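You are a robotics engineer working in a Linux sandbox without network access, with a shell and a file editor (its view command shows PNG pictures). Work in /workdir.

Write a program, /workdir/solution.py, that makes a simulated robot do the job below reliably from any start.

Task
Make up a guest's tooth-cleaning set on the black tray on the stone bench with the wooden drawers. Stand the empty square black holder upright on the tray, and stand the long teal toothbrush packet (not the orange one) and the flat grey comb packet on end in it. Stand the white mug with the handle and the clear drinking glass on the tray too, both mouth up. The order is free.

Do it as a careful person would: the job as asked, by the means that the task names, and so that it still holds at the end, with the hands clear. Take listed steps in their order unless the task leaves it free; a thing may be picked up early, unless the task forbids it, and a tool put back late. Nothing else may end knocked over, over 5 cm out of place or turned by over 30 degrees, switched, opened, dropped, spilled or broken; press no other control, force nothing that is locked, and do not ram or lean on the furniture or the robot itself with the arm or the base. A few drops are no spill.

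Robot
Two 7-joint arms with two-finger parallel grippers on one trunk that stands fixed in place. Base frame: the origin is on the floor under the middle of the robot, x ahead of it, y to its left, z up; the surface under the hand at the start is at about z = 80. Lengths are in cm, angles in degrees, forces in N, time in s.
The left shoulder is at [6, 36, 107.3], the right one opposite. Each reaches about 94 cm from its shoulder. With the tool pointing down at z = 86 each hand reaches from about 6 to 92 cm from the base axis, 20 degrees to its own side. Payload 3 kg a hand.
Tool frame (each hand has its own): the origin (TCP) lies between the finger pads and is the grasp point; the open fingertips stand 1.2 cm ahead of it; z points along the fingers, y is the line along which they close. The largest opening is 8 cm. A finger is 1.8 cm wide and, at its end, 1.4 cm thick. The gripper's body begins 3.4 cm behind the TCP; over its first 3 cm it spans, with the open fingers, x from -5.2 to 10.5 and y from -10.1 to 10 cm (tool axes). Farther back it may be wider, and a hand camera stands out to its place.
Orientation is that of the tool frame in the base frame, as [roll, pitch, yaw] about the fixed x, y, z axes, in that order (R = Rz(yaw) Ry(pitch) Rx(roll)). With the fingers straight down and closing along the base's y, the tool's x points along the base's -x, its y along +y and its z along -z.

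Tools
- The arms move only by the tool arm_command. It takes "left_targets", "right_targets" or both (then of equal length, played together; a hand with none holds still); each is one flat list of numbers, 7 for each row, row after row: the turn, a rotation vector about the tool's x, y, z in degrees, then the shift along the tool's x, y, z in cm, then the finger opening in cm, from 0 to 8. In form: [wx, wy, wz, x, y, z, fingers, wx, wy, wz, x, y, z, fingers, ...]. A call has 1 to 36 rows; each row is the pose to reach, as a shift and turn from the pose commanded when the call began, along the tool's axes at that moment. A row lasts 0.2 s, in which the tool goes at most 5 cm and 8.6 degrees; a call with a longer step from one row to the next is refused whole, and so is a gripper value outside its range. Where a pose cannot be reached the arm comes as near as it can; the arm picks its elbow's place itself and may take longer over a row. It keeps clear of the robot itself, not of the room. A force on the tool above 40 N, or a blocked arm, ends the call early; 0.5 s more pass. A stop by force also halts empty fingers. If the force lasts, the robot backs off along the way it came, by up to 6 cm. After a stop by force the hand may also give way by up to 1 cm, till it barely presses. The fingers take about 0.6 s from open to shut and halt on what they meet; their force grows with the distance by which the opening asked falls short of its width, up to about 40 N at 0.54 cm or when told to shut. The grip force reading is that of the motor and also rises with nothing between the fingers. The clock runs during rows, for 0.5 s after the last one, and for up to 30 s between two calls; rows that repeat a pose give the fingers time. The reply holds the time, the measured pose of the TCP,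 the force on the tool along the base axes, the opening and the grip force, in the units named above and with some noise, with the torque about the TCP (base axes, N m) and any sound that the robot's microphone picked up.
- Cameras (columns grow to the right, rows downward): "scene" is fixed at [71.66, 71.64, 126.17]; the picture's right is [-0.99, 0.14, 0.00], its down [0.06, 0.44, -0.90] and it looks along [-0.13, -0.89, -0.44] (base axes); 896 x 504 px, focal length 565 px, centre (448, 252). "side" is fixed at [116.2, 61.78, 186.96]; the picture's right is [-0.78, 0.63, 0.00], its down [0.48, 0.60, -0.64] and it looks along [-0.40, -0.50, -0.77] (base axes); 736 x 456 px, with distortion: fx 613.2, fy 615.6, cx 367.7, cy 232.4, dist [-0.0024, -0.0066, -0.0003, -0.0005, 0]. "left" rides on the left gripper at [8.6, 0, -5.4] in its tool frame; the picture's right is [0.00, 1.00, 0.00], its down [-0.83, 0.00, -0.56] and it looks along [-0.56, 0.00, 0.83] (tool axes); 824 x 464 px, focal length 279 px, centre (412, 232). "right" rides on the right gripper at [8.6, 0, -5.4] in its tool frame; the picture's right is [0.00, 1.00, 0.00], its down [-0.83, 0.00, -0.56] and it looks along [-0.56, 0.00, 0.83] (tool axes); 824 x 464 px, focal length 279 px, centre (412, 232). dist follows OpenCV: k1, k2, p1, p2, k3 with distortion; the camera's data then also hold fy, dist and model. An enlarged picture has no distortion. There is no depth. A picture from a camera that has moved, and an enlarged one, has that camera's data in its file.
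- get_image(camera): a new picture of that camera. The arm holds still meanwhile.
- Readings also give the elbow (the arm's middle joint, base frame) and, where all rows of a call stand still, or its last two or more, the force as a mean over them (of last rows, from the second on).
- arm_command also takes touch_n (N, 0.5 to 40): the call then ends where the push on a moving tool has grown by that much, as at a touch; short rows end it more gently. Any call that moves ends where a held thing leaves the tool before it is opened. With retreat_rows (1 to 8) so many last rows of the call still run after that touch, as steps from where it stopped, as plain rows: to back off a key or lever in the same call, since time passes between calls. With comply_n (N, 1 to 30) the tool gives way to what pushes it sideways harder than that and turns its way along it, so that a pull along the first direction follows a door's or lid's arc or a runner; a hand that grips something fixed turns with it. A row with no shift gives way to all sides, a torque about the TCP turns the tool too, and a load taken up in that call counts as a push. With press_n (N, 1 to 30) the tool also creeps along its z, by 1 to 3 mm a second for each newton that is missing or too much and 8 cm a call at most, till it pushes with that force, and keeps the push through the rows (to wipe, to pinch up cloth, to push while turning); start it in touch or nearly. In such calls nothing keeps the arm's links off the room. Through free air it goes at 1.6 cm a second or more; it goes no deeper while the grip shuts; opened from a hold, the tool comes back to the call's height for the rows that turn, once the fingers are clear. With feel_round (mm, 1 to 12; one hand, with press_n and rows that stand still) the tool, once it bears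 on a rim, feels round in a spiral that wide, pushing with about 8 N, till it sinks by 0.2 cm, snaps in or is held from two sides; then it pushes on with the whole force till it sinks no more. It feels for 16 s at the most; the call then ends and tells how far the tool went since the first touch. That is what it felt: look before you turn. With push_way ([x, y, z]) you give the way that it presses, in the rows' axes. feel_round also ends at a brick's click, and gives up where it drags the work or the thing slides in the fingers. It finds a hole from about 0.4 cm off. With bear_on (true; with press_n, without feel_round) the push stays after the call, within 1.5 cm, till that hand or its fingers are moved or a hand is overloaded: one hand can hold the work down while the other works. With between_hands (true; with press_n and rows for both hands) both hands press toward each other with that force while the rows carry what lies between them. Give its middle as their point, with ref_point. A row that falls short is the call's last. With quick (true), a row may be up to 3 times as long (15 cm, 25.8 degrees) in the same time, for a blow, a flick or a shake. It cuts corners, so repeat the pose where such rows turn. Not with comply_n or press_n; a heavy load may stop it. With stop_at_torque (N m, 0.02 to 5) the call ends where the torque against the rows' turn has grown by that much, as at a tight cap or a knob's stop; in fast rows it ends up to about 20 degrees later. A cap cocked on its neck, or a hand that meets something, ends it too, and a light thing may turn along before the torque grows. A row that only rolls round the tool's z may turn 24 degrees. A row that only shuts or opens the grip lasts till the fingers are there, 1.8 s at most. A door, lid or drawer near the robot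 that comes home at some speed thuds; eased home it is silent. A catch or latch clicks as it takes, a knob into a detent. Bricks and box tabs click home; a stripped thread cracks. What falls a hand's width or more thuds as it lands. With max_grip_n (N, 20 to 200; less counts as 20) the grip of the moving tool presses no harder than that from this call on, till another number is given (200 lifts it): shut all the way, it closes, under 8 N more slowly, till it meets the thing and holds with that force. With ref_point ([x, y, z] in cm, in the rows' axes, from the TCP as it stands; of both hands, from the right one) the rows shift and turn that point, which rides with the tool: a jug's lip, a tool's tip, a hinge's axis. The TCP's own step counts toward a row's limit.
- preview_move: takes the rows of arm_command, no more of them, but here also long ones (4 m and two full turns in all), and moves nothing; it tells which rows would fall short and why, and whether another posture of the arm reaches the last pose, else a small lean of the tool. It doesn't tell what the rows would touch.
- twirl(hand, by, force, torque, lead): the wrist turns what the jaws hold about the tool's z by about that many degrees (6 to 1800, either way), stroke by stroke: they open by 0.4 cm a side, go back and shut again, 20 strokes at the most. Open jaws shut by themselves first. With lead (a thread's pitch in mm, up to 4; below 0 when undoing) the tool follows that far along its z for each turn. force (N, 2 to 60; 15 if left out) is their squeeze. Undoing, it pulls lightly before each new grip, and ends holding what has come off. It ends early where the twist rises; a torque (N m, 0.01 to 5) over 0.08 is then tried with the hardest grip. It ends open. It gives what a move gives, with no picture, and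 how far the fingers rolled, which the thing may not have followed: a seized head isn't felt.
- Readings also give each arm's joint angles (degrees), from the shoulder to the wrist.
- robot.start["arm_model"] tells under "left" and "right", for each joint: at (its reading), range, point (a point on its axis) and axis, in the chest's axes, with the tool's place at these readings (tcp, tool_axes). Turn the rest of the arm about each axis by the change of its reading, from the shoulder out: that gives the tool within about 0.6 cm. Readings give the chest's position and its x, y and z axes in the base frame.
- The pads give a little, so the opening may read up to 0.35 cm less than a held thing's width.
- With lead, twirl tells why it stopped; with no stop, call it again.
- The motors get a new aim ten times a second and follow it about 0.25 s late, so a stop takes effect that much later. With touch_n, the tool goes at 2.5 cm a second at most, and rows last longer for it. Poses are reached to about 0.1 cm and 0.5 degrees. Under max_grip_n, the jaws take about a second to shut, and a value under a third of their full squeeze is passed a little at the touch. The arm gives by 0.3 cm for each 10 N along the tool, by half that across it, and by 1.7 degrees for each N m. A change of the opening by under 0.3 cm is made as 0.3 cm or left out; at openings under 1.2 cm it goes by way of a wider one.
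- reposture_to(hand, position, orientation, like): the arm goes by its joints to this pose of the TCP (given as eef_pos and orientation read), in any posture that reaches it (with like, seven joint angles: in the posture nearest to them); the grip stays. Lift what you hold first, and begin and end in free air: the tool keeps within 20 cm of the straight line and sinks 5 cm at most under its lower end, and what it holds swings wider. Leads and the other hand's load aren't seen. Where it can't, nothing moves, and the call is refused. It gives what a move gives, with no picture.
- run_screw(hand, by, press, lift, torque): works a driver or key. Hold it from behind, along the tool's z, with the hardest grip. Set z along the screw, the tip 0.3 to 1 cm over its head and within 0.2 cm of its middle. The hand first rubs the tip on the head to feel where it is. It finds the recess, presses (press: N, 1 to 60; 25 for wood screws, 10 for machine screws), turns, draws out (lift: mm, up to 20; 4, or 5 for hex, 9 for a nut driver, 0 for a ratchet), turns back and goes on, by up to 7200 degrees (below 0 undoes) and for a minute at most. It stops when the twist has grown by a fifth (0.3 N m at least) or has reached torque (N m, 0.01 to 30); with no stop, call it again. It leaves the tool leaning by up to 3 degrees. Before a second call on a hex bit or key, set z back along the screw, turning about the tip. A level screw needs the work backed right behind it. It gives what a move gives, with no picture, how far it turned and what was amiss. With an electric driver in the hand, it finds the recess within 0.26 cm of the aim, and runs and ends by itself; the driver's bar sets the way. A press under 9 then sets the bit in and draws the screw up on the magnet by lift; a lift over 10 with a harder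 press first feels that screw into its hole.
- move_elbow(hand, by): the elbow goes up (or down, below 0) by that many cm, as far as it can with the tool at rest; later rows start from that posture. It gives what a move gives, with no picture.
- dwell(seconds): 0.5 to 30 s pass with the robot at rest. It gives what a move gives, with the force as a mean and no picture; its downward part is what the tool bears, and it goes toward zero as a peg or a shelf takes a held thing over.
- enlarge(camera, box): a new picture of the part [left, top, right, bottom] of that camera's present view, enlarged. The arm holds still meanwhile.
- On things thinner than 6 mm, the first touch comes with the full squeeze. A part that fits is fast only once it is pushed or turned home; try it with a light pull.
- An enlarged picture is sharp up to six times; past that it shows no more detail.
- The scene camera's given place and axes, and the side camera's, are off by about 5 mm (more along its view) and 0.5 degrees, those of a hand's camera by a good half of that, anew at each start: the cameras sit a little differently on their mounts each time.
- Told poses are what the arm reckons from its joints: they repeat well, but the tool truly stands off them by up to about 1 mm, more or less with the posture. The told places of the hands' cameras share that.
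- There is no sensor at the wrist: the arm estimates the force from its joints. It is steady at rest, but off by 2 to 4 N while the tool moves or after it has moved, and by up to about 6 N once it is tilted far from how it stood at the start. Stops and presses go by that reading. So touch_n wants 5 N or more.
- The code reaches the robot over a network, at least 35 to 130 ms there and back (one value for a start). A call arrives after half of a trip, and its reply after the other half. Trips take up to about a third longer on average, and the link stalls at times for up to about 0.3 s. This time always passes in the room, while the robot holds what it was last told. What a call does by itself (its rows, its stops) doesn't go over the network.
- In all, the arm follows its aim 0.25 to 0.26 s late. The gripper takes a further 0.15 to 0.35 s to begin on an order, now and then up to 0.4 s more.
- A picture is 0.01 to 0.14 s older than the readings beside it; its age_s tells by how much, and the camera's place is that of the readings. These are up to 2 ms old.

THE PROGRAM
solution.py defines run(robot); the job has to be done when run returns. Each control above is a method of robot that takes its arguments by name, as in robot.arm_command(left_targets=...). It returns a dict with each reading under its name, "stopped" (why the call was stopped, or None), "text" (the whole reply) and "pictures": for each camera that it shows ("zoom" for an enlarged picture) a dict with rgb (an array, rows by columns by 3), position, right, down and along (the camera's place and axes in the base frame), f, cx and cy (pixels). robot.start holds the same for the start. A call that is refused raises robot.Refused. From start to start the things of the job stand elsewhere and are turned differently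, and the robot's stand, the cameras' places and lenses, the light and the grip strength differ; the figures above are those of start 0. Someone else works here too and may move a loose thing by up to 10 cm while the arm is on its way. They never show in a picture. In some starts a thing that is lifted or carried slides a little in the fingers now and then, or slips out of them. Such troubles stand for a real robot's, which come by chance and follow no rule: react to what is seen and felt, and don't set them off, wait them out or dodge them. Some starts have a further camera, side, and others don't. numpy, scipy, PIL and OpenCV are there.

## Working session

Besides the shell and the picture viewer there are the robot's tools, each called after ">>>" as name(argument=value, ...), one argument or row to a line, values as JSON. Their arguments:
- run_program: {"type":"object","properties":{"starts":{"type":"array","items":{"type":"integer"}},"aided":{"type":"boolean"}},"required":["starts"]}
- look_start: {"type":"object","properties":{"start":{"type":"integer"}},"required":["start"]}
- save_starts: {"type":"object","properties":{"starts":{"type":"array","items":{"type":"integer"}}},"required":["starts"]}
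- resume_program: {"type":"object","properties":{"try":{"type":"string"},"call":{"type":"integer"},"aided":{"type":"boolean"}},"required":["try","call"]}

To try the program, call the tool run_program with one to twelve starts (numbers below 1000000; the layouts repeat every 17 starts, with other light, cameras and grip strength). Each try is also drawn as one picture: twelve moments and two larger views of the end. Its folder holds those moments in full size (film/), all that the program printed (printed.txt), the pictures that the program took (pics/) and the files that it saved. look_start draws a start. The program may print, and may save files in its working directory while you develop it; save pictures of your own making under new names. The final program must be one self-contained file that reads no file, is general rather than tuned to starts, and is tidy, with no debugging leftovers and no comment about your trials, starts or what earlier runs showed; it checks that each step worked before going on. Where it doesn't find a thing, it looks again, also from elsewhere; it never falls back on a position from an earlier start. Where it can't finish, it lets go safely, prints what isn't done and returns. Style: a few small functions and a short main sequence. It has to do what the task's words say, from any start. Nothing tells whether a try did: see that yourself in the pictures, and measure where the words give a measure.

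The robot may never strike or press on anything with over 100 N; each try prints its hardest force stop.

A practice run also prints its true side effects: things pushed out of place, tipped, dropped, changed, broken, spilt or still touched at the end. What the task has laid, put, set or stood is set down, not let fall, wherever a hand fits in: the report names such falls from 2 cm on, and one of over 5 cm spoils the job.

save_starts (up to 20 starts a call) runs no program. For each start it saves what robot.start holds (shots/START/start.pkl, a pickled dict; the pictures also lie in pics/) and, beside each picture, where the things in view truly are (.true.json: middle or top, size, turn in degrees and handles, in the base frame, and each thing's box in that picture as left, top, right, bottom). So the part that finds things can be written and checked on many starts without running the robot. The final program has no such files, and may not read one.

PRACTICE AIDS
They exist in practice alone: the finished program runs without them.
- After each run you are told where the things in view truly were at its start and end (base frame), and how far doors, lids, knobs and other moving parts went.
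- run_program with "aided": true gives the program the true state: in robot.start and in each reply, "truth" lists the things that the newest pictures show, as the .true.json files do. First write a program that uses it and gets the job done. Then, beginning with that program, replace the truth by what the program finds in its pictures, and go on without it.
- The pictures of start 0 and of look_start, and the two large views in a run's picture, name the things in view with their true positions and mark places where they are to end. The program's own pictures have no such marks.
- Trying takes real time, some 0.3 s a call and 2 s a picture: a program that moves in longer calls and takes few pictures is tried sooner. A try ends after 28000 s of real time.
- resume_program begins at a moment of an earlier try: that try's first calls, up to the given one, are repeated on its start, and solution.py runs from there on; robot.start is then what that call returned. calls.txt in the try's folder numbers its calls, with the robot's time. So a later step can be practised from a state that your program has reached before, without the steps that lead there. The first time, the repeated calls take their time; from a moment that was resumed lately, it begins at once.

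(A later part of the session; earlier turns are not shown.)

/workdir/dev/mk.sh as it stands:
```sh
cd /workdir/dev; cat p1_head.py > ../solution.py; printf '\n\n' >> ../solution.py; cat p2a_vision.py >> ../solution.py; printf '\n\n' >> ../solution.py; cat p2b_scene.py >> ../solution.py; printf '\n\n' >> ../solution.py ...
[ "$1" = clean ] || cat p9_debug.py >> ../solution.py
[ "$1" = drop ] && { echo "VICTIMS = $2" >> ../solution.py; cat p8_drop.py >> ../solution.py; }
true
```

>>> run_program(
  starts=[100,101,102,103,104,105,106,107,108,109,110,111],
  aided=true,
)

```text
start 100: the program ran to its end; ended at 358 s after 163 calls; force stops 0; side effects: tooth mug was let fall 3 cm into its place; picture: runs/016_start100/film.png
truly, at the start (base frame, cm): amenity holder middle [81.0, 13.0, 84.8], turned 180.0 degrees; amenity tray top [76.7, -34.2, 80.3], turned 111.0 degrees; toothbrush packet middle [73.0, 29.0, 80.7], turned -90.0 degrees; spare amenity holder top [81.0, 13.0, 80.4], turned 180.0 degrees; comb packet middle [66.5, 21.1, 80.3], turned -85.0 degrees; tooth mug middle [79.2, 1.0, 84.7], turned 180.0 degrees; tumbler middle [64.3, 3.5, 84.6], turned -42.0 degrees; amenity tray middle [76.7, -34.2, 80.9], turned 111.0 degrees; blue-banded cup's bag middle [94.0, -13.1, 84.8]; blue-banded cup middle [94.0, -13.0, 84.2], turned 30.0 degrees; comb drawer middle [78.6, -34.2, 66.5], slid to 0.0 (shut 0.0, open 38.0)
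truly, at the end (base frame, cm): amenity holder middle [67.9, -34.5, 85.2], turned -150.0 degrees; amenity tray top [76.7, -34.2, 80.3], turned 111.0 degrees; toothbrush packet middle [69.1, -37.1, 92.2], turned -151.0 degrees; spare amenity holder top [67.9, -34.5, 80.8], turned -150.0 degrees; comb packet middle [66.0, -31.9, 90.3], turned 30.0 degrees; tooth mug middle [81.0, -26.5, 85.1], turned 176.0 degrees; tumbler middle [77.9, -38.1, 85.0], turned -42.0 degrees; amenity tray middle [76.7, -34.2, 80.9], turned 111.0 degrees
truly, parts that move: comb drawer slides from 0 (shut) to 380 (open) mm: 0 at the start, 0 to 0 on the way, 0 at the end; cup drawer slides from 0 (shut) to 380 (open) mm: 0 at the start, 0 to 0 on the way, 0 at the end; spare soap pump slides from 0 (shut) to 13 (open) mm: -0 at the start, -0 to -0 on the way, -0 at the end; dental kit drawer slides from 0 (shut) to 380 (open) mm: 0 at the start, 0 to 0 on the way, 0 at the end; tissue drawer slides from 0 (shut) to 380 (open) mm: 0 at the start, 0 to 0 on the way, 0 at the end
The set is made up.

start 101: the program ran to its end; ended at 360 s after 161 calls; force stops 0; side effects: none; picture: runs/016_start101/film.png
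truly, at the start (base frame, cm): amenity holder middle [76.0, 3.0, 84.8], turned -180.0 degrees; amenity tray top [71.8, -47.7, 80.3], turned -117.0 degrees; toothbrush packet middle [68.0, 19.0, 80.7], turned -90.0 degrees; spare amenity holder top [76.0, 3.0, 80.4], turned -180.0 degrees; comb packet middle [65.0, 11.0, 80.3], turned -90.0 degrees; tooth mug middle [74.2, -9.0, 84.7], turned 180.0 degrees; tumbler middle [61.3, 0.8, 84.6], turned 104.0 degrees; amenity tray middle [71.8, -47.7, 80.9], turned -117.0 degrees; blue-banded cup's bag middle [89.0, -23.0, 84.8]
truly, at the end (base frame, cm): amenity holder middle [65.8, -41.3, 85.2], turned -140.0 degrees; amenity tray top [71.8, -47.7, 80.3], turned -117.0 degrees; toothbrush packet middle [67.1, -43.9, 92.2], turned 40.0 degrees; spare amenity holder top [65.8, -41.3, 80.8], turned -140.0 degrees; comb packet middle [63.4, -39.2, 90.3], turned 40.0 degrees; tooth mug middle [79.0, -47.3, 85.1], turned 156.0 degrees; tumbler middle [69.3, -50.6, 85.0], turned 104.0 degrees; amenity tray middle [71.8, -47.7, 80.9], turned -117.0 degrees
truly, parts that move: cup drawer slides from 0 (shut) to 380 (open) mm: 0 at the start, 0 to 0 on the way, 0 at the end; spare soap pump slides from 0 (shut) to 13 (open) mm: -0 at the start, -0 to -0 on the way, -0 at the end; comb drawer slides from 0 (shut) to 380 (open) mm: 0 at the start, 0 to 0 on the way, 0 at the end; dental kit drawer slides from 0 (shut) to 380 (open) mm: 0 at the start, 0 to 0 on the way, 0 at the end; tissue drawer slides from 0 (shut) to 380 (open) mm: 0 at the start, 0 to 0 on the way, 0 at the end
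The set is made up.

start 102: the program ran to its end; ended at 414 s after 187 calls; force stops 0; side effects: none; picture: runs/016_start102/film.png
truly, at the start (base frame, cm): amenity holder middle [81.0, 8.0, 84.8], turned 180.0 degrees; amenity tray top [76.3, -47.1, 80.3], turned -41.0 degrees; toothbrush packet middle [73.0, 24.0, 80.7], turned -90.0 degrees; spare amenity holder top [81.0, 8.0, 80.4], turned 180.0 degrees; comb packet middle [70.0, 16.0, 80.3], turned -90.0 degrees; tooth mug middle [80.4, -12.5, 84.7], turned 15.0 degrees; tumbler middle [62.8, -2.3, 84.6], turned 54.0 degrees; amenity tray middle [76.3, -47.1, 80.9], turned -41.0 degrees
truly, at the end (base frame, cm): amenity holder middle [79.6, -38.8, 85.2], turned 140.0 degrees; amenity tray top [76.4, -47.3, 80.3], turned -42.0 degrees; toothbrush packet middle [82.3, -40.7, 92.2], turned -130.0 degrees; spare amenity holder top [79.6, -38.8, 80.8], turned 140.0 degrees; comb packet middle [77.4, -36.8, 90.3], turned 49.0 degrees; tooth mug middle [69.2, -49.3, 85.1], turned 56.0 degrees; tumbler middle [79.2, -50.0, 85.0], turned 55.0 degrees; amenity tray middle [76.4, -47.3, 80.9], turned -42.0 degrees
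truly, parts that move: spare soap pump slides from 0 (shut) to 13 (open) mm: -0 at the start, -0 to -0 on the way, -0 at the end; comb drawer slides from 0 (shut) to 380 (open) mm: 0 at the start, 0 to 0 on the way, 0 at the end; cup drawer slides from 0 (shut) to 380 (open) mm: 0 at the start, 0 to 0 on the way, 0 at the end; dental kit drawer slides from 0 (shut) to 380 (open) mm: 0 at the start, 0 to 0 on the way, 0 at the end; tissue drawer slides from 0 (shut) to 380 (open) mm: 0 at the start, 0 to 0 on the way, 0 at the end
The set is made up.

start 103: the program ran to its end; ended at 404 s after 182 calls; force stops 0; side effects: none; picture: runs/016_start103/film.png
truly, at the start (base frame, cm): amenity holder middle [76.0, 13.0, 84.8], turned 180.0 degrees; amenity tray top [74.3, -38.3, 80.3], turned -68.0 degrees; toothbrush packet middle [68.0, 29.0, 80.7], turned -90.0 degrees; spare amenity holder top [76.0, 13.0, 80.4], turned 180.0 degrees; comb packet middle [65.0, 21.0, 80.3], turned -90.0 degrees; tooth mug middle [71.6, -9.6, 84.7], turned 4.0 degrees; tumbler middle [61.2, 7.0, 84.6], turned -151.0 degrees; amenity tray middle [74.3, -38.3, 80.9], turned -68.0 degrees; blue-banded cup's bag middle [89.0, -13.1, 84.8]; blue-banded cup middle [89.0, -13.0, 84.2], turned 30.0 degrees; comb drawer middle [73.6, -34.2, 66.5], slid to 0.0 (shut 0.0, open 38.0)
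truly, at the end (base frame, cm): amenity holder middle [65.9, -39.1, 85.2], turned -150.0 degrees; amenity tray top [74.3, -38.3, 80.3], turned -68.0 degrees; toothbrush packet middle [67.7, -41.4, 92.2], turned -150.0 degrees; spare amenity holder top [65.9, -39.1, 80.8], turned -150.0 degrees; comb packet middle [64.3, -36.3, 90.3], turned 30.0 degrees; tooth mug middle [81.9, -33.1, 85.1], turned -44.0 degrees; tumbler middle [75.6, -42.0, 85.0], turned -148.0 degrees; amenity tray middle [74.3, -38.3, 80.9], turned -68.0 degrees
truly, parts that move: comb drawer slides from 0 (shut) to 380 (open) mm: 0 at the start, 0 to 0 on the way, 0 at the end; spare soap pump slides from 0 (shut) to 13 (open) mm: -0 at the start, -0 to -0 on the way, -0 at the end; cup drawer slides from 0 (shut) to 380 (open) mm: 0 at the start, 0 to 0 on the way, 0 at the end; dental kit drawer slides from 0 (shut) to 380 (open) mm: 0 at the start, 0 to 0 on the way, 0 at the end; tissue drawer slides from 0 (shut) to 380 (open) mm: 0 at the start, 0 to 0 on the way, 0 at the end
The set is made up.

start 104: the program ran to its end; ended at 341 s after 161 calls; force stops 0; side effects: none; picture: runs/016_start104/film.png
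truly, at the start (base frame, cm): amenity holder middle [76.0, 3.0, 84.8], turned -180.0 degrees; amenity tray top [64.7, -28.7, 80.3], turned 84.0 degrees; toothbrush packet middle [68.0, 19.0, 80.7], turned -90.0 degrees; spare amenity holder top [76.0, 3.0, 80.4], turned -180.0 degrees; comb packet middle [65.0, 13.5, 80.3], turned 90.0 degrees; tooth mug middle [74.2, -9.0, 84.7], turned 180.0 degrees; tumbler middle [61.6, 0.4, 84.6], turned 72.0 degrees; amenity tray middle [64.7, -28.7, 80.9], turned 84.0 degrees; blue-banded cup's bag middle [89.0, -23.0, 84.8]; blue-banded cup middle [89.0, -23.0, 84.2], turned 30.0 degrees
truly, at the end (base frame, cm): amenity holder middle [57.2, -25.0, 85.2], turned -160.0 degrees; amenity tray top [64.7, -28.7, 80.3], turned 84.0 degrees; toothbrush packet middle [58.1, -27.7, 92.2], turned 20.0 degrees; spare amenity holder top [57.2, -25.0, 80.8], turned -160.0 degrees; comb packet middle [56.0, -22.1, 90.2], turned -160.0 degrees; tooth mug middle [71.8, -26.7, 85.1], turned -177.0 degrees; tumbler middle [64.3, -32.3, 85.0], turned 67.0 degrees; amenity tray middle [64.7, -28.7, 80.9], turned 84.0 degrees
truly, parts that move: cup drawer slides from 0 (shut) to 380 (open) mm: 0 at the start, 0 to 0 on the way, 0 at the end; spare soap pump slides from 0 (shut) to 13 (open) mm: -0 at the start, -0 to -0 on the way, -0 at the end; comb drawer slides from 0 (shut) to 380 (open) mm: 0 at the start, 0 to 0 on the way, 0 at the end; dental kit drawer slides from 0 (shut) to 380 (open) mm: 0 at the start, 0 to 0 on the way, 0 at the end; tissue drawer slides from 0 (shut) to 380 (open) mm: 0 at the start, 0 to 0 on the way, 0 at the end
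The set is made up.

start 105: the program ran to its end; ended at 433 s after 198 calls; force stops 0; side effects: none; picture: runs/016_start105/film.png
truly, at the start (base frame, cm): amenity holder middle [76.0, 13.0, 84.8], turned -180.0 degrees; amenity tray top [72.2, -33.5, 80.3], turned 109.0 degrees; toothbrush packet middle [68.0, 29.0, 80.7], turned -90.0 degrees; spare amenity holder top [76.0, 13.0, 80.4], turned -180.0 degrees; comb packet middle [65.0, 21.0, 80.3], turned -90.0 degrees; tooth mug middle [72.4, -4.1, 84.7], turned -50.0 degrees; tumbler middle [57.9, -0.5, 84.6], turned -2.0 degrees; amenity tray middle [72.2, -33.5, 80.9], turned 109.0 degrees; shower cap packet middle [88.0, 35.5, 80.5]; blue-banded cup's bag middle [89.0, -13.0, 84.8]; blue-banded cup middle [89.0, -13.0, 84.2], turned 30.0 degrees; toothbrush packet middle [94.0, 22.0, 80.7], turned -88.0 degrees; cup drawer middle [73.6, 8.0, 66.5], slid to 0.0 (shut 0.0, open 38.0); spare soap pump middle [103.5, 14.1, 98.4], slid to -0.0 (shut 0.0, open 1.3); green-banded cup's bag middle [90.0, -0.9, 84.8]; green-banded cup middle [90.0, -1.0, 84.2], turned 100.0 degrees
truly, at the end (base frame, cm): amenity holder middle [63.4, -33.6, 85.2], turned -150.0 degrees; amenity tray top [72.4, -33.9, 80.3], turned 110.0 degrees; toothbrush packet middle [64.4, -36.3, 92.2], turned 30.0 degrees; spare amenity holder top [63.4, -33.6, 80.8], turned -150.0 degrees; comb packet middle [61.5, -31.1, 90.3], turned 30.0 degrees; tooth mug middle [79.9, -29.3, 85.1], turned -48.0 degrees; tumbler middle [73.4, -37.9, 85.0], turned -37.0 degrees; amenity tray middle [72.4, -33.9, 80.9], turned 110.0 degrees
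truly, parts that move: cup drawer slides from 0 (shut) to 380 (open) mm: 0 at the start, 0 to 0 on the way, 0 at the end; spare soap pump slides from 0 (shut) to 13 (open) mm: -0 at the start, -0 to -0 on the way, -0 at the end; comb drawer slides from 0 (shut) to 380 (open) mm: 0 at the start, 0 to 0 on the way, 0 at the end; dental kit drawer slides from 0 (shut) to 380 (open) mm: 0 at the start, 0 to 0 on the way, 0 at the end; tissue drawer slides from 0 (shut) to 380 (open) mm: 0 at the start, 0 to 0 on the way, 0 at the end
The set is made up.

start 106: the program ran to its end; ended at 398 s after 183 calls; force stops 0; side effects: none; picture: runs/016_start106/film.png
truly, at the start (base frame, cm): amenity holder middle [76.0, 13.0, 84.8], turned 180.0 degrees; amenity tray top [67.6, -31.9, 80.3], turned -81.0 degrees; toothbrush packet middle [68.0, 29.0, 80.7], turned -90.0 degrees; spare amenity holder top [76.0, 13.0, 80.4], turned 180.0 degrees; comb packet middle [65.0, 21.0, 80.3], turned -90.0 degrees; tooth mug middle [60.5, -5.5, 84.7], turned -118.0 degrees; tumbler middle [57.7, 8.5, 84.6], turned -38.0 degrees; amenity tray middle [67.6, -31.9, 80.9], turned -81.0 degrees; shower cap packet middle [88.0, 35.5, 80.5]; blue-banded cup's bag middle [89.0, -13.1, 84.8]
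truly, at the end (base frame, cm): amenity holder middle [59.3, -30.1, 85.2], turned -160.0 degrees; amenity tray top [67.6, -31.9, 80.3], turned -81.0 degrees; toothbrush packet middle [60.4, -32.8, 92.2], turned 20.0 degrees; spare amenity holder top [59.3, -30.1, 80.8], turned -160.0 degrees; comb packet middle [58.8, -27.6, 90.3], turned 20.0 degrees; tooth mug middle [75.7, -28.7, 85.1], turned -92.0 degrees; tumbler middle [68.4, -35.3, 85.0], turned -62.0 degrees; amenity tray middle [67.6, -31.9, 80.9], turned -81.0 degrees
truly, parts that move: cup drawer slides from 0 (shut) to 380 (open) mm: 0 at the start, 0 to 0 on the way, 0 at the end; comb drawer slides from 0 (shut) to 380 (open) mm: 0 at the start, 0 to 0 on the way, 0 at the end; spare soap pump slides from 0 (shut) to 13 (open) mm: -0 at the start, -0 to -0 on the way, -0 at the end; dental kit drawer slides from 0 (shut) to 380 (open) mm: 0 at the start, 0 to 0 on the way, 0 at the end; tissue drawer slides from 0 (shut) to 380 (open) mm: 0 at the start, 0 to 0 on the way, 0 at the end
The set is made up.

start 107: the program ran to its end; ended at 438 s after 202 calls; force stops 0; side effects: none; picture: runs/016_start107/film.png
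truly, at the start (base frame, cm): amenity holder middle [76.0, 3.0, 84.8], turned -180.0 degrees; amenity tray top [69.4, -55.9, 80.3], turned -73.0 degrees; toothbrush packet middle [68.0, 19.0, 80.7], turned -90.0 degrees; spare amenity holder top [76.0, 3.0, 80.4], turned -180.0 degrees; comb packet middle [65.0, 11.0, 80.3], turned -90.0 degrees; tooth mug middle [58.9, -19.0, 84.7], turned 168.0 degrees; tumbler middle [57.1, 2.1, 84.6], turned 111.0 degrees; amenity tray middle [69.4, -55.9, 80.9], turned -73.0 degrees
truly, at the end (base frame, cm): amenity holder middle [61.3, -55.7, 85.2], turned -151.0 degrees; amenity tray top [69.4, -55.9, 80.3], turned -73.0 degrees; toothbrush packet middle [62.6, -58.2, 92.2], turned 29.0 degrees; spare amenity holder top [61.3, -55.7, 80.8], turned -151.0 degrees; comb packet middle [59.7, -53.0, 90.3], turned 29.0 degrees; tooth mug middle [74.6, -48.7, 85.1], turned 171.0 degrees; tumbler middle [70.8, -59.6, 85.0], turned 107.0 degrees; amenity tray middle [69.4, -55.9, 80.9], turned -73.0 degrees
truly, parts that move: comb drawer slides from 0 (shut) to 380 (open) mm: 0 at the start, 0 to 0 on the way, 0 at the end; cup drawer slides from 0 (shut) to 380 (open) mm: 0 at the start, 0 to 0 on the way, 0 at the end; spare soap pump slides from 0 (shut) to 13 (open) mm: -0 at the start, -0 to -0 on the way, -0 at the end; dental kit drawer slides from 0 (shut) to 380 (open) mm: 0 at the start, 0 to 0 on the way, 0 at the end; tissue drawer slides from 0 (shut) to 380 (open) mm: 0 at the start, 0 to 0 on the way, 0 at the end
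The set is made up.

start 108: the program ran to its end; ended at 386 s after 173 calls; force stops 0; side effects: none; picture: runs/016_start108/film.png
truly, at the start (base frame, cm): amenity holder middle [76.0, 8.0, 84.8], turned 180.0 degrees; amenity tray top [71.2, -47.7, 80.3], turned -41.0 degrees; toothbrush packet middle [68.0, 24.0, 80.7], turned -90.0 degrees; spare amenity holder top [76.0, 8.0, 80.4], turned 180.0 degrees; comb packet middle [65.0, 16.0, 80.3], turned -90.0 degrees; tooth mug middle [74.2, -4.0, 84.7], turned 180.0 degrees; tumbler middle [61.2, 7.5, 84.6], turned 123.0 degrees; amenity tray middle [71.2, -47.7, 80.9], turned -41.0 degrees
truly, at the end (base frame, cm): amenity holder middle [74.5, -40.0, 85.2], turned -150.0 degrees; amenity tray top [71.3, -48.0, 80.3], turned -42.0 degrees; toothbrush packet middle [75.8, -42.6, 92.2], turned 30.0 degrees; spare amenity holder top [74.5, -40.0, 80.8], turned -150.0 degrees; comb packet middle [72.7, -37.4, 90.2], turned 30.0 degrees; tooth mug middle [63.1, -50.5, 85.1], turned 82.0 degrees; tumbler middle [73.9, -50.2, 85.0], turned 126.0 degrees; amenity tray middle [71.3, -48.0, 80.9], turned -42.0 degrees
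truly, parts that move: spare soap pump slides from 0 (shut) to 13 (open) mm: -0 at the start, -0 to -0 on the way, -0 at the end; comb drawer slides from 0 (shut) to 380 (open) mm: 0 at the start, 0 to 0 on the way, 0 at the end; cup drawer slides from 0 (shut) to 380 (open) mm: 0 at the start, 0 to 0 on the way, 0 at the end; dental kit drawer slides from 0 (shut) to 380 (open) mm: 0 at the start, 0 to 0 on the way, 0 at the end; tissue drawer slides from 0 (shut) to 380 (open) mm: 0 at the start, 0 to 0 on the way, 0 at the end
The set is made up.

start 109: the program ran to its end; ended at 411 s after 190 calls; force stops 0; side effects: none; picture: runs/016_start109/film.png
truly, at the start (base frame, cm): amenity holder middle [76.0, 13.0, 84.8], turned 180.0 degrees; amenity tray top [65.2, -23.1, 80.3], turned 158.0 degrees; toothbrush packet middle [68.0, 29.0, 80.7], turned -90.0 degrees; spare amenity holder top [76.0, 13.0, 80.4], turned 180.0 degrees; comb packet middle [65.0, 21.0, 80.3], turned -90.0 degrees; tooth mug middle [74.2, 1.0, 84.7], turned 180.0 degrees; tumbler middle [58.2, 5.2, 84.6], turned 73.0 degrees; amenity tray middle [65.2, -23.1, 80.9], turned 158.0 degrees; blue-banded cup's bag middle [89.0, -13.1, 84.8]; blue-banded cup middle [89.0, -13.0, 84.2], turned 30.0 degrees; shower cap packet middle [88.0, 35.5, 80.5]; green-banded cup middle [90.0, -1.0, 84.2], turned 100.0 degrees; green-banded cup's bag middle [90.0, -1.0, 84.8]
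truly, at the end (base frame, cm): amenity holder middle [65.3, -14.4, 85.2], turned 160.0 degrees; amenity tray top [65.2, -23.1, 80.3], turned 158.0 degrees; toothbrush packet middle [68.5, -15.5, 92.2], turned 70.0 degrees; spare amenity holder top [65.3, -14.4, 80.8], turned 160.0 degrees; comb packet middle [62.3, -13.5, 90.3], turned 71.0 degrees; tooth mug middle [58.3, -27.8, 85.1], turned 95.0 degrees; tumbler middle [68.6, -24.1, 85.0], turned 81.0 degrees; amenity tray middle [65.2, -23.1, 80.9], turned 158.0 degrees
truly, parts that move: comb drawer slides from 0 (shut) to 380 (open) mm: 0 at the start, 0 to 0 on the way, 0 at the end; cup drawer slides from 0 (shut) to 380 (open) mm: 0 at the start, 0 to 0 on the way, 0 at the end; spare soap pump slides from 0 (shut) to 13 (open) mm: -0 at the start, -0 to -0 on the way, -0 at the end; dental kit drawer slides from 0 (shut) to 380 (open) mm: 0 at the start, 0 to 0 on the way, 0 at the end; tissue drawer slides from 0 (shut) to 380 (open) mm: 0 at the start, 0 to 0 on the way, 0 at the end
The set is made up.

start 110: the program ran to its end; ended at 400 s after 181 calls; force stops 0; side effects: none; picture: runs/016_start110/film.png
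truly, at the start (base frame, cm): amenity holder middle [76.0, 8.0, 84.8], turned 180.0 degrees; amenity tray top [65.2, -30.9, 80.3], turned -22.0 degrees; toothbrush packet middle [68.0, 24.0, 80.7], turned -90.0 degrees; spare amenity holder top [76.0, 8.0, 80.4], turned 180.0 degrees; comb packet middle [65.0, 16.0, 80.3], turned -90.0 degrees; tooth mug middle [74.2, -4.0, 84.7], turned 180.0 degrees; tumbler middle [62.2, 3.7, 84.6], turned 13.0 degrees; amenity tray middle [65.2, -30.9, 80.9], turned -22.0 degrees; shower cap packet middle [88.0, 30.5, 80.5]; toothbrush packet middle [94.0, 17.0, 80.7], turned -88.0 degrees; green-banded cup's bag middle [90.0, -6.0, 84.8]; spare soap pump middle [103.5, 9.1, 98.4], slid to -0.0 (shut 0.0, open 1.3); green-banded cup middle [90.0, -6.0, 84.2], turned 100.0 degrees; cup drawer middle [73.6, 3.0, 66.5], slid to 0.0 (shut 0.0, open 38.0)
truly, at the end (base frame, cm): amenity holder middle [65.5, -21.9, 85.2], turned 160.0 degrees; amenity tray top [65.2, -30.9, 80.3], turned -22.0 degrees; toothbrush packet middle [68.5, -23.0, 92.2], turned 69.0 degrees; spare amenity holder top [65.5, -21.9, 80.8], turned 160.0 degrees; comb packet middle [62.1, -20.6, 90.3], turned 70.0 degrees; tooth mug middle [58.3, -35.7, 85.1], turned 100.0 degrees; tumbler middle [68.7, -31.7, 85.0], turned 14.0 degrees; amenity tray middle [65.2, -30.9, 80.9], turned -22.0 degrees
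truly, parts that move: spare soap pump slides from 0 (shut) to 13 (open) mm: -0 at the start, -0 to -0 on the way, -0 at the end; cup drawer slides from 0 (shut) to 380 (open) mm: 0 at the start, 0 to 0 on the way, 0 at the end; comb drawer slides from 0 (shut) to 380 (open) mm: 0 at the start, 0 to 0 on the way, 0 at the end; tissue drawer slides from 0 (shut) to 380 (open) mm: 0 at the start, 0 to 0 on the way, 0 at the end; dental kit drawer slides from 0 (shut) to 380 (open) mm: 0 at the start, 0 to 0 on the way, 0 at the end
The set is made up.

start 111: the program ran to its end; ended at 443 s after 202 calls; force stops 0; side effects: none; picture: runs/016_start111/film.png
truly, at the start (base frame, cm): amenity holder middle [74.2, 10.0, 84.8], turned -1.0 degrees; amenity tray top [66.4, -30.1, 80.3], turned 153.0 degrees; toothbrush packet middle [68.0, 29.0, 80.7], turned -90.0 degrees; spare amenity holder top [74.2, 10.0, 80.4], turned -1.0 degrees; comb packet middle [65.0, 21.0, 80.3], turned -90.0 degrees; tooth mug middle [73.4, -4.7, 84.7], turned -9.0 degrees; tumbler middle [63.4, 6.2, 84.6], turned 7.0 degrees; amenity tray middle [66.4, -30.1, 80.9], turned 153.0 degrees; blue-banded cup's bag middle [89.0, -13.1, 84.8]; blue-banded cup middle [89.0, -13.0, 84.2], turned 30.0 degrees; comb drawer middle [73.6, -34.2, 66.5], slid to 0.0 (shut 0.0, open 38.0)
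truly, at the end (base frame, cm): amenity holder middle [66.7, -21.9, 85.2], turned -150.0 degrees; amenity tray top [66.4, -30.1, 80.3], turned 153.0 degrees; toothbrush packet middle [67.9, -24.6, 92.2], turned 30.0 degrees; spare amenity holder top [66.7, -21.9, 80.8], turned -150.0 degrees; comb packet middle [65.0, -19.6, 90.3], turned 29.0 degrees; tooth mug middle [60.4, -37.1, 85.1], turned -18.0 degrees; tumbler middle [69.3, -31.6, 85.0], turned 6.0 degrees; amenity tray middle [66.4, -30.1, 80.9], turned 153.0 degrees
truly, parts that move: comb drawer slides from 0 (shut) to 380 (open) mm: 0 at the start, 0 to 0 on the way, 0 at the end; cup drawer slides from 0 (shut) to 380 (open) mm: 0 at the start, 0 to 0 on the way, 0 at the end; spare soap pump slides from 0 (shut) to 13 (open) mm: -0 at the start, -0 to -0 on the way, -0 at the end; dental kit drawer slides from 0 (shut) to 380 (open) mm: 0 at the start, 0 to 0 on the way, 0 at the end; tissue drawer slides from 0 (shut) to 380 (open) mm: 0 at the start, 0 to 0 on the way, 0 at the end
The set is made up.
```

```bash
cd /workdir; for d in runs/016_*; do echo "== $d $(grep -c STEP $d/log.txt)"; grep -A1 -E "DROPPED" $d/log.txt | grep DROPPED | cut -c1-70; grep -E "LEAN|MISSING|BAD|take False|STOP|MOVED|left the|lower ([1-9]|0\.[7-9])" $d/log.txt | cut -c1-200 | head -6; done
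```

```text
== runs/016_start100 6
   DROPPED mug -2.7029068062643473 [ 82.5  -28.24  92.37   2.4   11.8 
== runs/016_start101 6
   DROPPED glass -0.7574829543266528 [ 66.05 -30.96  92.39  -0.1    0.
survey 20 53.0 -66.0 tr 0.27 0.6/0 | ho 0.31 0.4/1 | mu 0.35 0.4/1 | gl 0.37 LEAN 15 0.3/0 tilt 16 | to 0.30 0.2/0 | co 0.41 0.4/0 17.5s
== runs/016_start102 7
   DROPPED mug 0.21583826433420406 [ 72.37 -40.51  92.34  11.8    0.3 
   move failed right [ 74.92 -27.33  92.84  -0.1    0.2 ] [ 77.7 -16.6  92.4 -15.6   0.2] stopped in row 8 (right hand): the held thing left the tool; the commanded pose is now the []
== runs/016_start103 7
   DROPPED mug -1.0660712876690477 [ 76.35 -30.35  92.39 -30.1    0.2 
survey 12 53.0 -56.0 tr 0.30 0.1/1 | ho 0.32 0.3/1 | mu 0.36 LEAN 25 0.1/3 tilt 24 | gl 0.41 0.1/0 | to 0.33 0.1/1 | co 0.31 0.3/0 27.6s
survey 36 53.0 -56.0 tr 0.31 0.1/0 | ho 0.22 0.7/90 BAD | mu 0.39 0.2/0 | gl 0.34 0.1/0 | to 0.43 0.1/0 | co 0.52 0.2/0 11.1s
survey 43 53.0 -56.0 tr 0.31 0.1/0 | ho 0.22 0.7/90 BAD | mu 0.38 0.1/0 | gl 0.34 0.1/0 | to 0.40 0.1/0 | co 0.53 0.2/0 8.6s
== runs/016_start104 6
   DROPPED holder -1.4632358734590856 [ 56.92 -21.74  92.63 114.5    0
   lower 0.94
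survey 28 53.0 -67.0 tr 0.27 0.2/0 | ho 0.29 LEAN 13 0.2/1 tilt 11 | mu 0.30 0.2/0 | gl 0.30 0.2/0 | to 0.37 0.3/1 | co 0.43 0.3/0 19.7s
== runs/016_start105 8
   DROPPED glass 1.7414747131651627 [ 66.11 -27.06  92.06   1.8   -0. 
   again 6 mug [0.04 0.11] MOVED
   take False 3.05 31.4
== runs/016_start106 7
   DROPPED glass 3.9967295237524194 [ 64.19 -14.72  92.21  -2.1   -0.6
   lower 0.73
== runs/016_start107 8
   DROPPED holder -3.0197153855828827 [ 62.85 -54.1   92.5   29.82  12
   lower 0.71
   again 14 glass [0.07 0.3 ] MOVED
   take False 2.94 81.9
survey 35 53.0 -66.0 tr 0.28 1.1/1 BAD | ho 0.34 LEAN 15 0.2/2 tilt 12 | mu 0.33 0.2/0 | gl 0.24 0.1/0 | to 0.35 0.2/1 | co 0.45 0.1/0 13.4s
survey 43 53.0 -66.0 tr 0.28 0.0/0 | ho 0.38 LEAN 14 0.1/0 tilt 12 | mu 0.33 0.1/0 | gl 0.25 0.1/0 | to 0.34 0.2/1 | co 0.44 0.0/0 12.8s
   lower 1.29
== runs/016_start108 6
   DROPPED mug 2.78108847527856 [ 64.43 -34.42  92.47 -59.4   -0.1 ] 0
survey 5 53.0 -61.0 tr 0.46 0.2/0 | ho 0.28 0.2/0 | mu 0.29 0.1/0 | gl 0.41 0.1/0 | to MISSING | co 0.23 0.2/0 21.8s
   lower 0.78
== runs/016_start109 7
   DROPPED glass -3.566205419376213 [ 63.4  -13.91  92.27  -0.1   -0.1
   lower 0.91
== runs/016_start110 7
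   DROPPED glass -0.732879614301563 [ 65.65 -11.72  92.23  -0.2    0.1
survey 5 53.0 -61.0 tr 0.38 0.2/1 | ho 0.29 0.1/0 | mu 0.33 0.1/1 | gl 0.41 0.2/0 | to 0.19 0.2/1 | co 0.28 2.7/2 BAD 20.7s
survey 13 53.0 -61.0 tr 0.35 0.1/0 | ho 0.32 0.2/1 | mu 0.32 0.0/0 | gl 0.40 0.2/0 | to 0.21 0.3/1 | co 0.30 2.7/0 BAD 26.0s
   move failed right [64.44 -5.35 92.15 -0.2   0.2 ] [62.3  7.4 92.2 -0.3  0.1] stopped in row 8 (right hand): the held thing left the tool; the commanded pose is now the []
survey 20 53.0 -61.0 tr 0.34 0.1/1 | ho 0.31 0.1/0 | mu 0.32 0.1/1 | gl 0.42 0.1/0 | to 0.22 0.2/1 | co 0.31 2.7/1 BAD 19.8s
   again 21 glass [0.08 0.3 ] MOVED
   take False 3.05 131.0
== runs/016_start111 8
   DROPPED holder -0.3978612546862159 [ 69.94 -11.48  92.57 -28.06  11
survey 5 53.0 -57.0 tr 0.42 0.6/0 | ho 0.22 0.4/90 BAD | mu 0.31 0.3/1 | gl 0.38 0.2/0 | to 0.28 0.5/0 | co 0.30 0.5/1 23.6s
   again 6 mug [0.03 0.15] MOVED
   take False 3.0 31.5
survey 12 53.0 -57.0 tr 0.39 0.7/0 | ho 0.26 0.3/90 BAD | mu 0.33 0.2/3 | gl 0.34 0.2/0 | to 0.25 0.5/1 | co 0.27 0.6/1 21.9s
   lower 2.37
```

```bash
cd /workdir; for s in 102 110; do echo == $s; grep -B6 -A3 DROPPED runs/016_start$s/log.txt | cut -c1-170; done; echo == 107; sed -n '/DROPPED/,$p' runs/016_start107/log.txt | cut -c1-190 | head -24; echo == 111;  grep -B8 -A14 DROPPED runs/016_start111/log.txt | cut -c1-190
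```

```text
== 102
survey 5 58.0 -61.0 tr 0.44 0.3/0 | ho 0.34 0.1/0 | mu 0.28 0.2/1 | gl 0.39 0.1/0 | to 0.28 0.3/2 | co 0.34 0.2/1 27.8s
STEP carry right mug grasp [ 77.6 -16.5  88.1 -15.5   0. ] goal [ 68.1 -50.8  85.2  50.    0. ] z 89.0 2.0s
   again 5 mug [0.26 0.13] [ 0.11 -0.02]
   again 6 mug [0.21 0.13] [0.06 0.03]
   lower 0.0
   take True 0.51 38.0
   DROPPED mug 0.21583826433420406 [ 72.37 -40.51  92.34  11.8    0.3 ] 0.38
   move failed right [ 72.37 -40.51  92.34  11.8    0.3 ] [ 69.3 -54.3  92.4  19.7   0.2] dropped on purpose []
   move failed right [ 74.92 -27.33  92.84  -0.1    0.2 ] [ 77.7 -16.6  92.4 -15.6   0.2] stopped in row 8 (right hand): the held thing left the tool; the commanded pose 
survey 12 58.0 -61.0 tr 0.35 0.3/0 | ho 0.33 0.2/0 | mu 0.29 0.2/1 | gl 0.39 0.1/0 | to 0.29 0.2/1 | co 0.32 0.3/1 19.2s
== 110
survey 13 53.0 -61.0 tr 0.35 0.1/0 | ho 0.32 0.2/1 | mu 0.32 0.0/0 | gl 0.40 0.2/0 | to 0.21 0.3/1 | co 0.30 2.7/0 BAD 26.0s
STEP carry right glass grasp [62.1  7.7 87.8  0.   0. ] goal [ 68.5 -32.1  85.    0.    0. ] z 88.9 1.4s
   again 13 glass [0.36 0.35] [ 0.04 -0.15]
   again 14 glass [0.34 0.33] [ 0.11 -0.19]
   lower 0.01
   take True 0.54 89.6
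   DROPPED glass -0.732879614301563 [ 65.65 -11.72  92.23  -0.2    0.1 ] 0.27
   move failed right [ 65.65 -11.72  92.23  -0.2    0.1 ] [ 68.6 -28.3  92.2  -0.3   0.1] dropped on purpose []
   move failed right [64.44 -5.35 92.15 -0.2   0.2 ] [62.3  7.4 92.2 -0.3  0.1] stopped in row 8 (right hand): the held thing left the tool; the commanded pose is now the
survey 20 53.0 -61.0 tr 0.34 0.1/1 | ho 0.31 0.1/0 | mu 0.32 0.1/1 | gl 0.42 0.1/0 | to 0.22 0.2/1 | co 0.31 2.7/1 BAD 19.8s
== 107
   DROPPED holder -3.0197153855828827 [ 62.85 -54.1   92.5   29.82  12.3 ] 0.0
   move failed right [ 62.85 -54.1   92.5   29.82  12.3 ] [ 62.6 -58.2  92.6  29.8  11.9] dropped on purpose []
survey 35 53.0 -66.0 tr 0.28 1.1/1 BAD | ho 0.34 LEAN 15 0.2/2 tilt 12 | mu 0.33 0.2/0 | gl 0.24 0.1/0 | to 0.35 0.2/1 | co 0.45 0.1/0 13.4s
STEP carry right mug grasp [ 79.  -53.4  88.5  36.5   0. ] goal [ 76.1 -48.8  85.2 170.    0. ] z 89.0 0.8s
   again 35 mug [0.26 0.13] [-0.14  0.05]
   again 36 mug [0.2  0.12] [-0.16  0.06]
   lower 0.0
   take True 0.57 221.8
   again 37 tray [0.25 0.14] [-0.12 -0.01]
   lower 0.29
survey 43 53.0 -66.0 tr 0.28 0.0/0 | ho 0.38 LEAN 14 0.1/0 tilt 12 | mu 0.33 0.1/0 | gl 0.25 0.1/0 | to 0.34 0.2/1 | co 0.44 0.0/0 12.8s
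STEP carry right holder grasp [ 59.  -54.2  89.1 -61.  -13.7] goal [ 60.8 -55.2  85.2  30.    0. ] z 89.1 0.4s
   again 43 holder [0.28 0.13] [-0.2   0.02]
   again 44 holder [0.3  0.15] [-0.14 -0.07]
   lower -0.02
   take True 0.29 268.1
   again 45 tray [0.28 0.21] [ 0.74 -0.06]
   lower 0.03
survey 51 53.0 -66.0 tr 0.28 0.1/0 | ho 0.29 0.4/1 | mu 0.34 0.2/0 | gl 0.27 0.1/0 | to 0.34 0.2/1 | co 0.44 0.1/0 11.8s
STEP stand_packet right toothbrush grasp [59.3 19.  81.5  0.6 14. ] goal [ 64.2 -36.1 103.3 110.  -76. ] z 84.5 0.0s
   again 51 toothbrush [0.32 0.31] [-0.06 -0.18]
   again 52 toothbrush [0.35 0.29] [-0.07 -0.16]
   lower 0.03
   take True 4.63 315.1
== 111
   again 22 tray [0.36 0.33] [-0.42 -0.28]
   lower 0.34
survey 28 53.0 -56.0 tr 0.33 0.7/0 | ho 0.28 0.4/1 | mu 0.30 0.3/1 | gl 0.32 0.4/0 | to 0.26 0.5/1 | co 0.29 0.5/1 19.5s
STEP carry right holder grasp [70.   9.7 88.3 88.2 12. ] goal [  66.6  -21.6   85.2 -150.     0. ] z 89.1 1.0s
   again 28 holder [0.31 0.2 ] [ 0.09 -0.48]
   again 29 holder [0.32 0.17] [0.08 0.07]
   lower -0.03
   take True 0.29 162.0
   DROPPED holder -0.3978612546862159 [ 69.94 -11.48  92.57 -28.06  11.8 ] 0.23
   move failed right [ 69.94 -11.48  92.57 -28.06  11.8 ] [ 70.1 -19.7  92.6 -59.9  12.2] dropped on purpose []
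   lower 2.37
survey 35 53.0 -57.0 tr 0.33 0.7/0 | ho 0.27 0.5/2 | mu 0.31 0.3/2 | gl 0.32 0.4/0 | to 0.28 0.5/1 | co 0.32 0.5/1 14.6s
STEP carry right holder grasp [70.2  9.4 88.3 86.4 12. ] goal [ 66.6 -21.6  85.2  30.    0. ] z 89.1 0.8s
   again 35 holder [0.34 0.3 ] [ 0.07 -0.33]
   again 36 holder [0.33 0.19] [0.11 0.16]
   lower 0.05
   take True 0.29 218.6
   again 37 tray [0.16 0.16] [-0.22  0.22]
   lower 0.27
survey 43 53.0 -56.0 tr 0.29 0.6/1 | ho 0.27 0.3/0 | mu 0.30 0.2/0 | gl 0.26 0.4/0 | to 0.34 0.5/0 | co 0.44 0.4/1 6.2s
STEP carry left toothbrush grasp [67.8 28.6 81.4 -0.4  0. ] goal [69.  -4.  80.7  0.   0. ] z 85.0 0.7s
   again 43 toothbrush [0.47 0.3 ] [ 0.2  -0.19]
   again 44 toothbrush [0.37 0.24] [ 0.82 -0.15]
```

```bash
cd /workdir/dev; sh mk.sh drop "['toothbrush','comb']"
```

```text
(no output)
```

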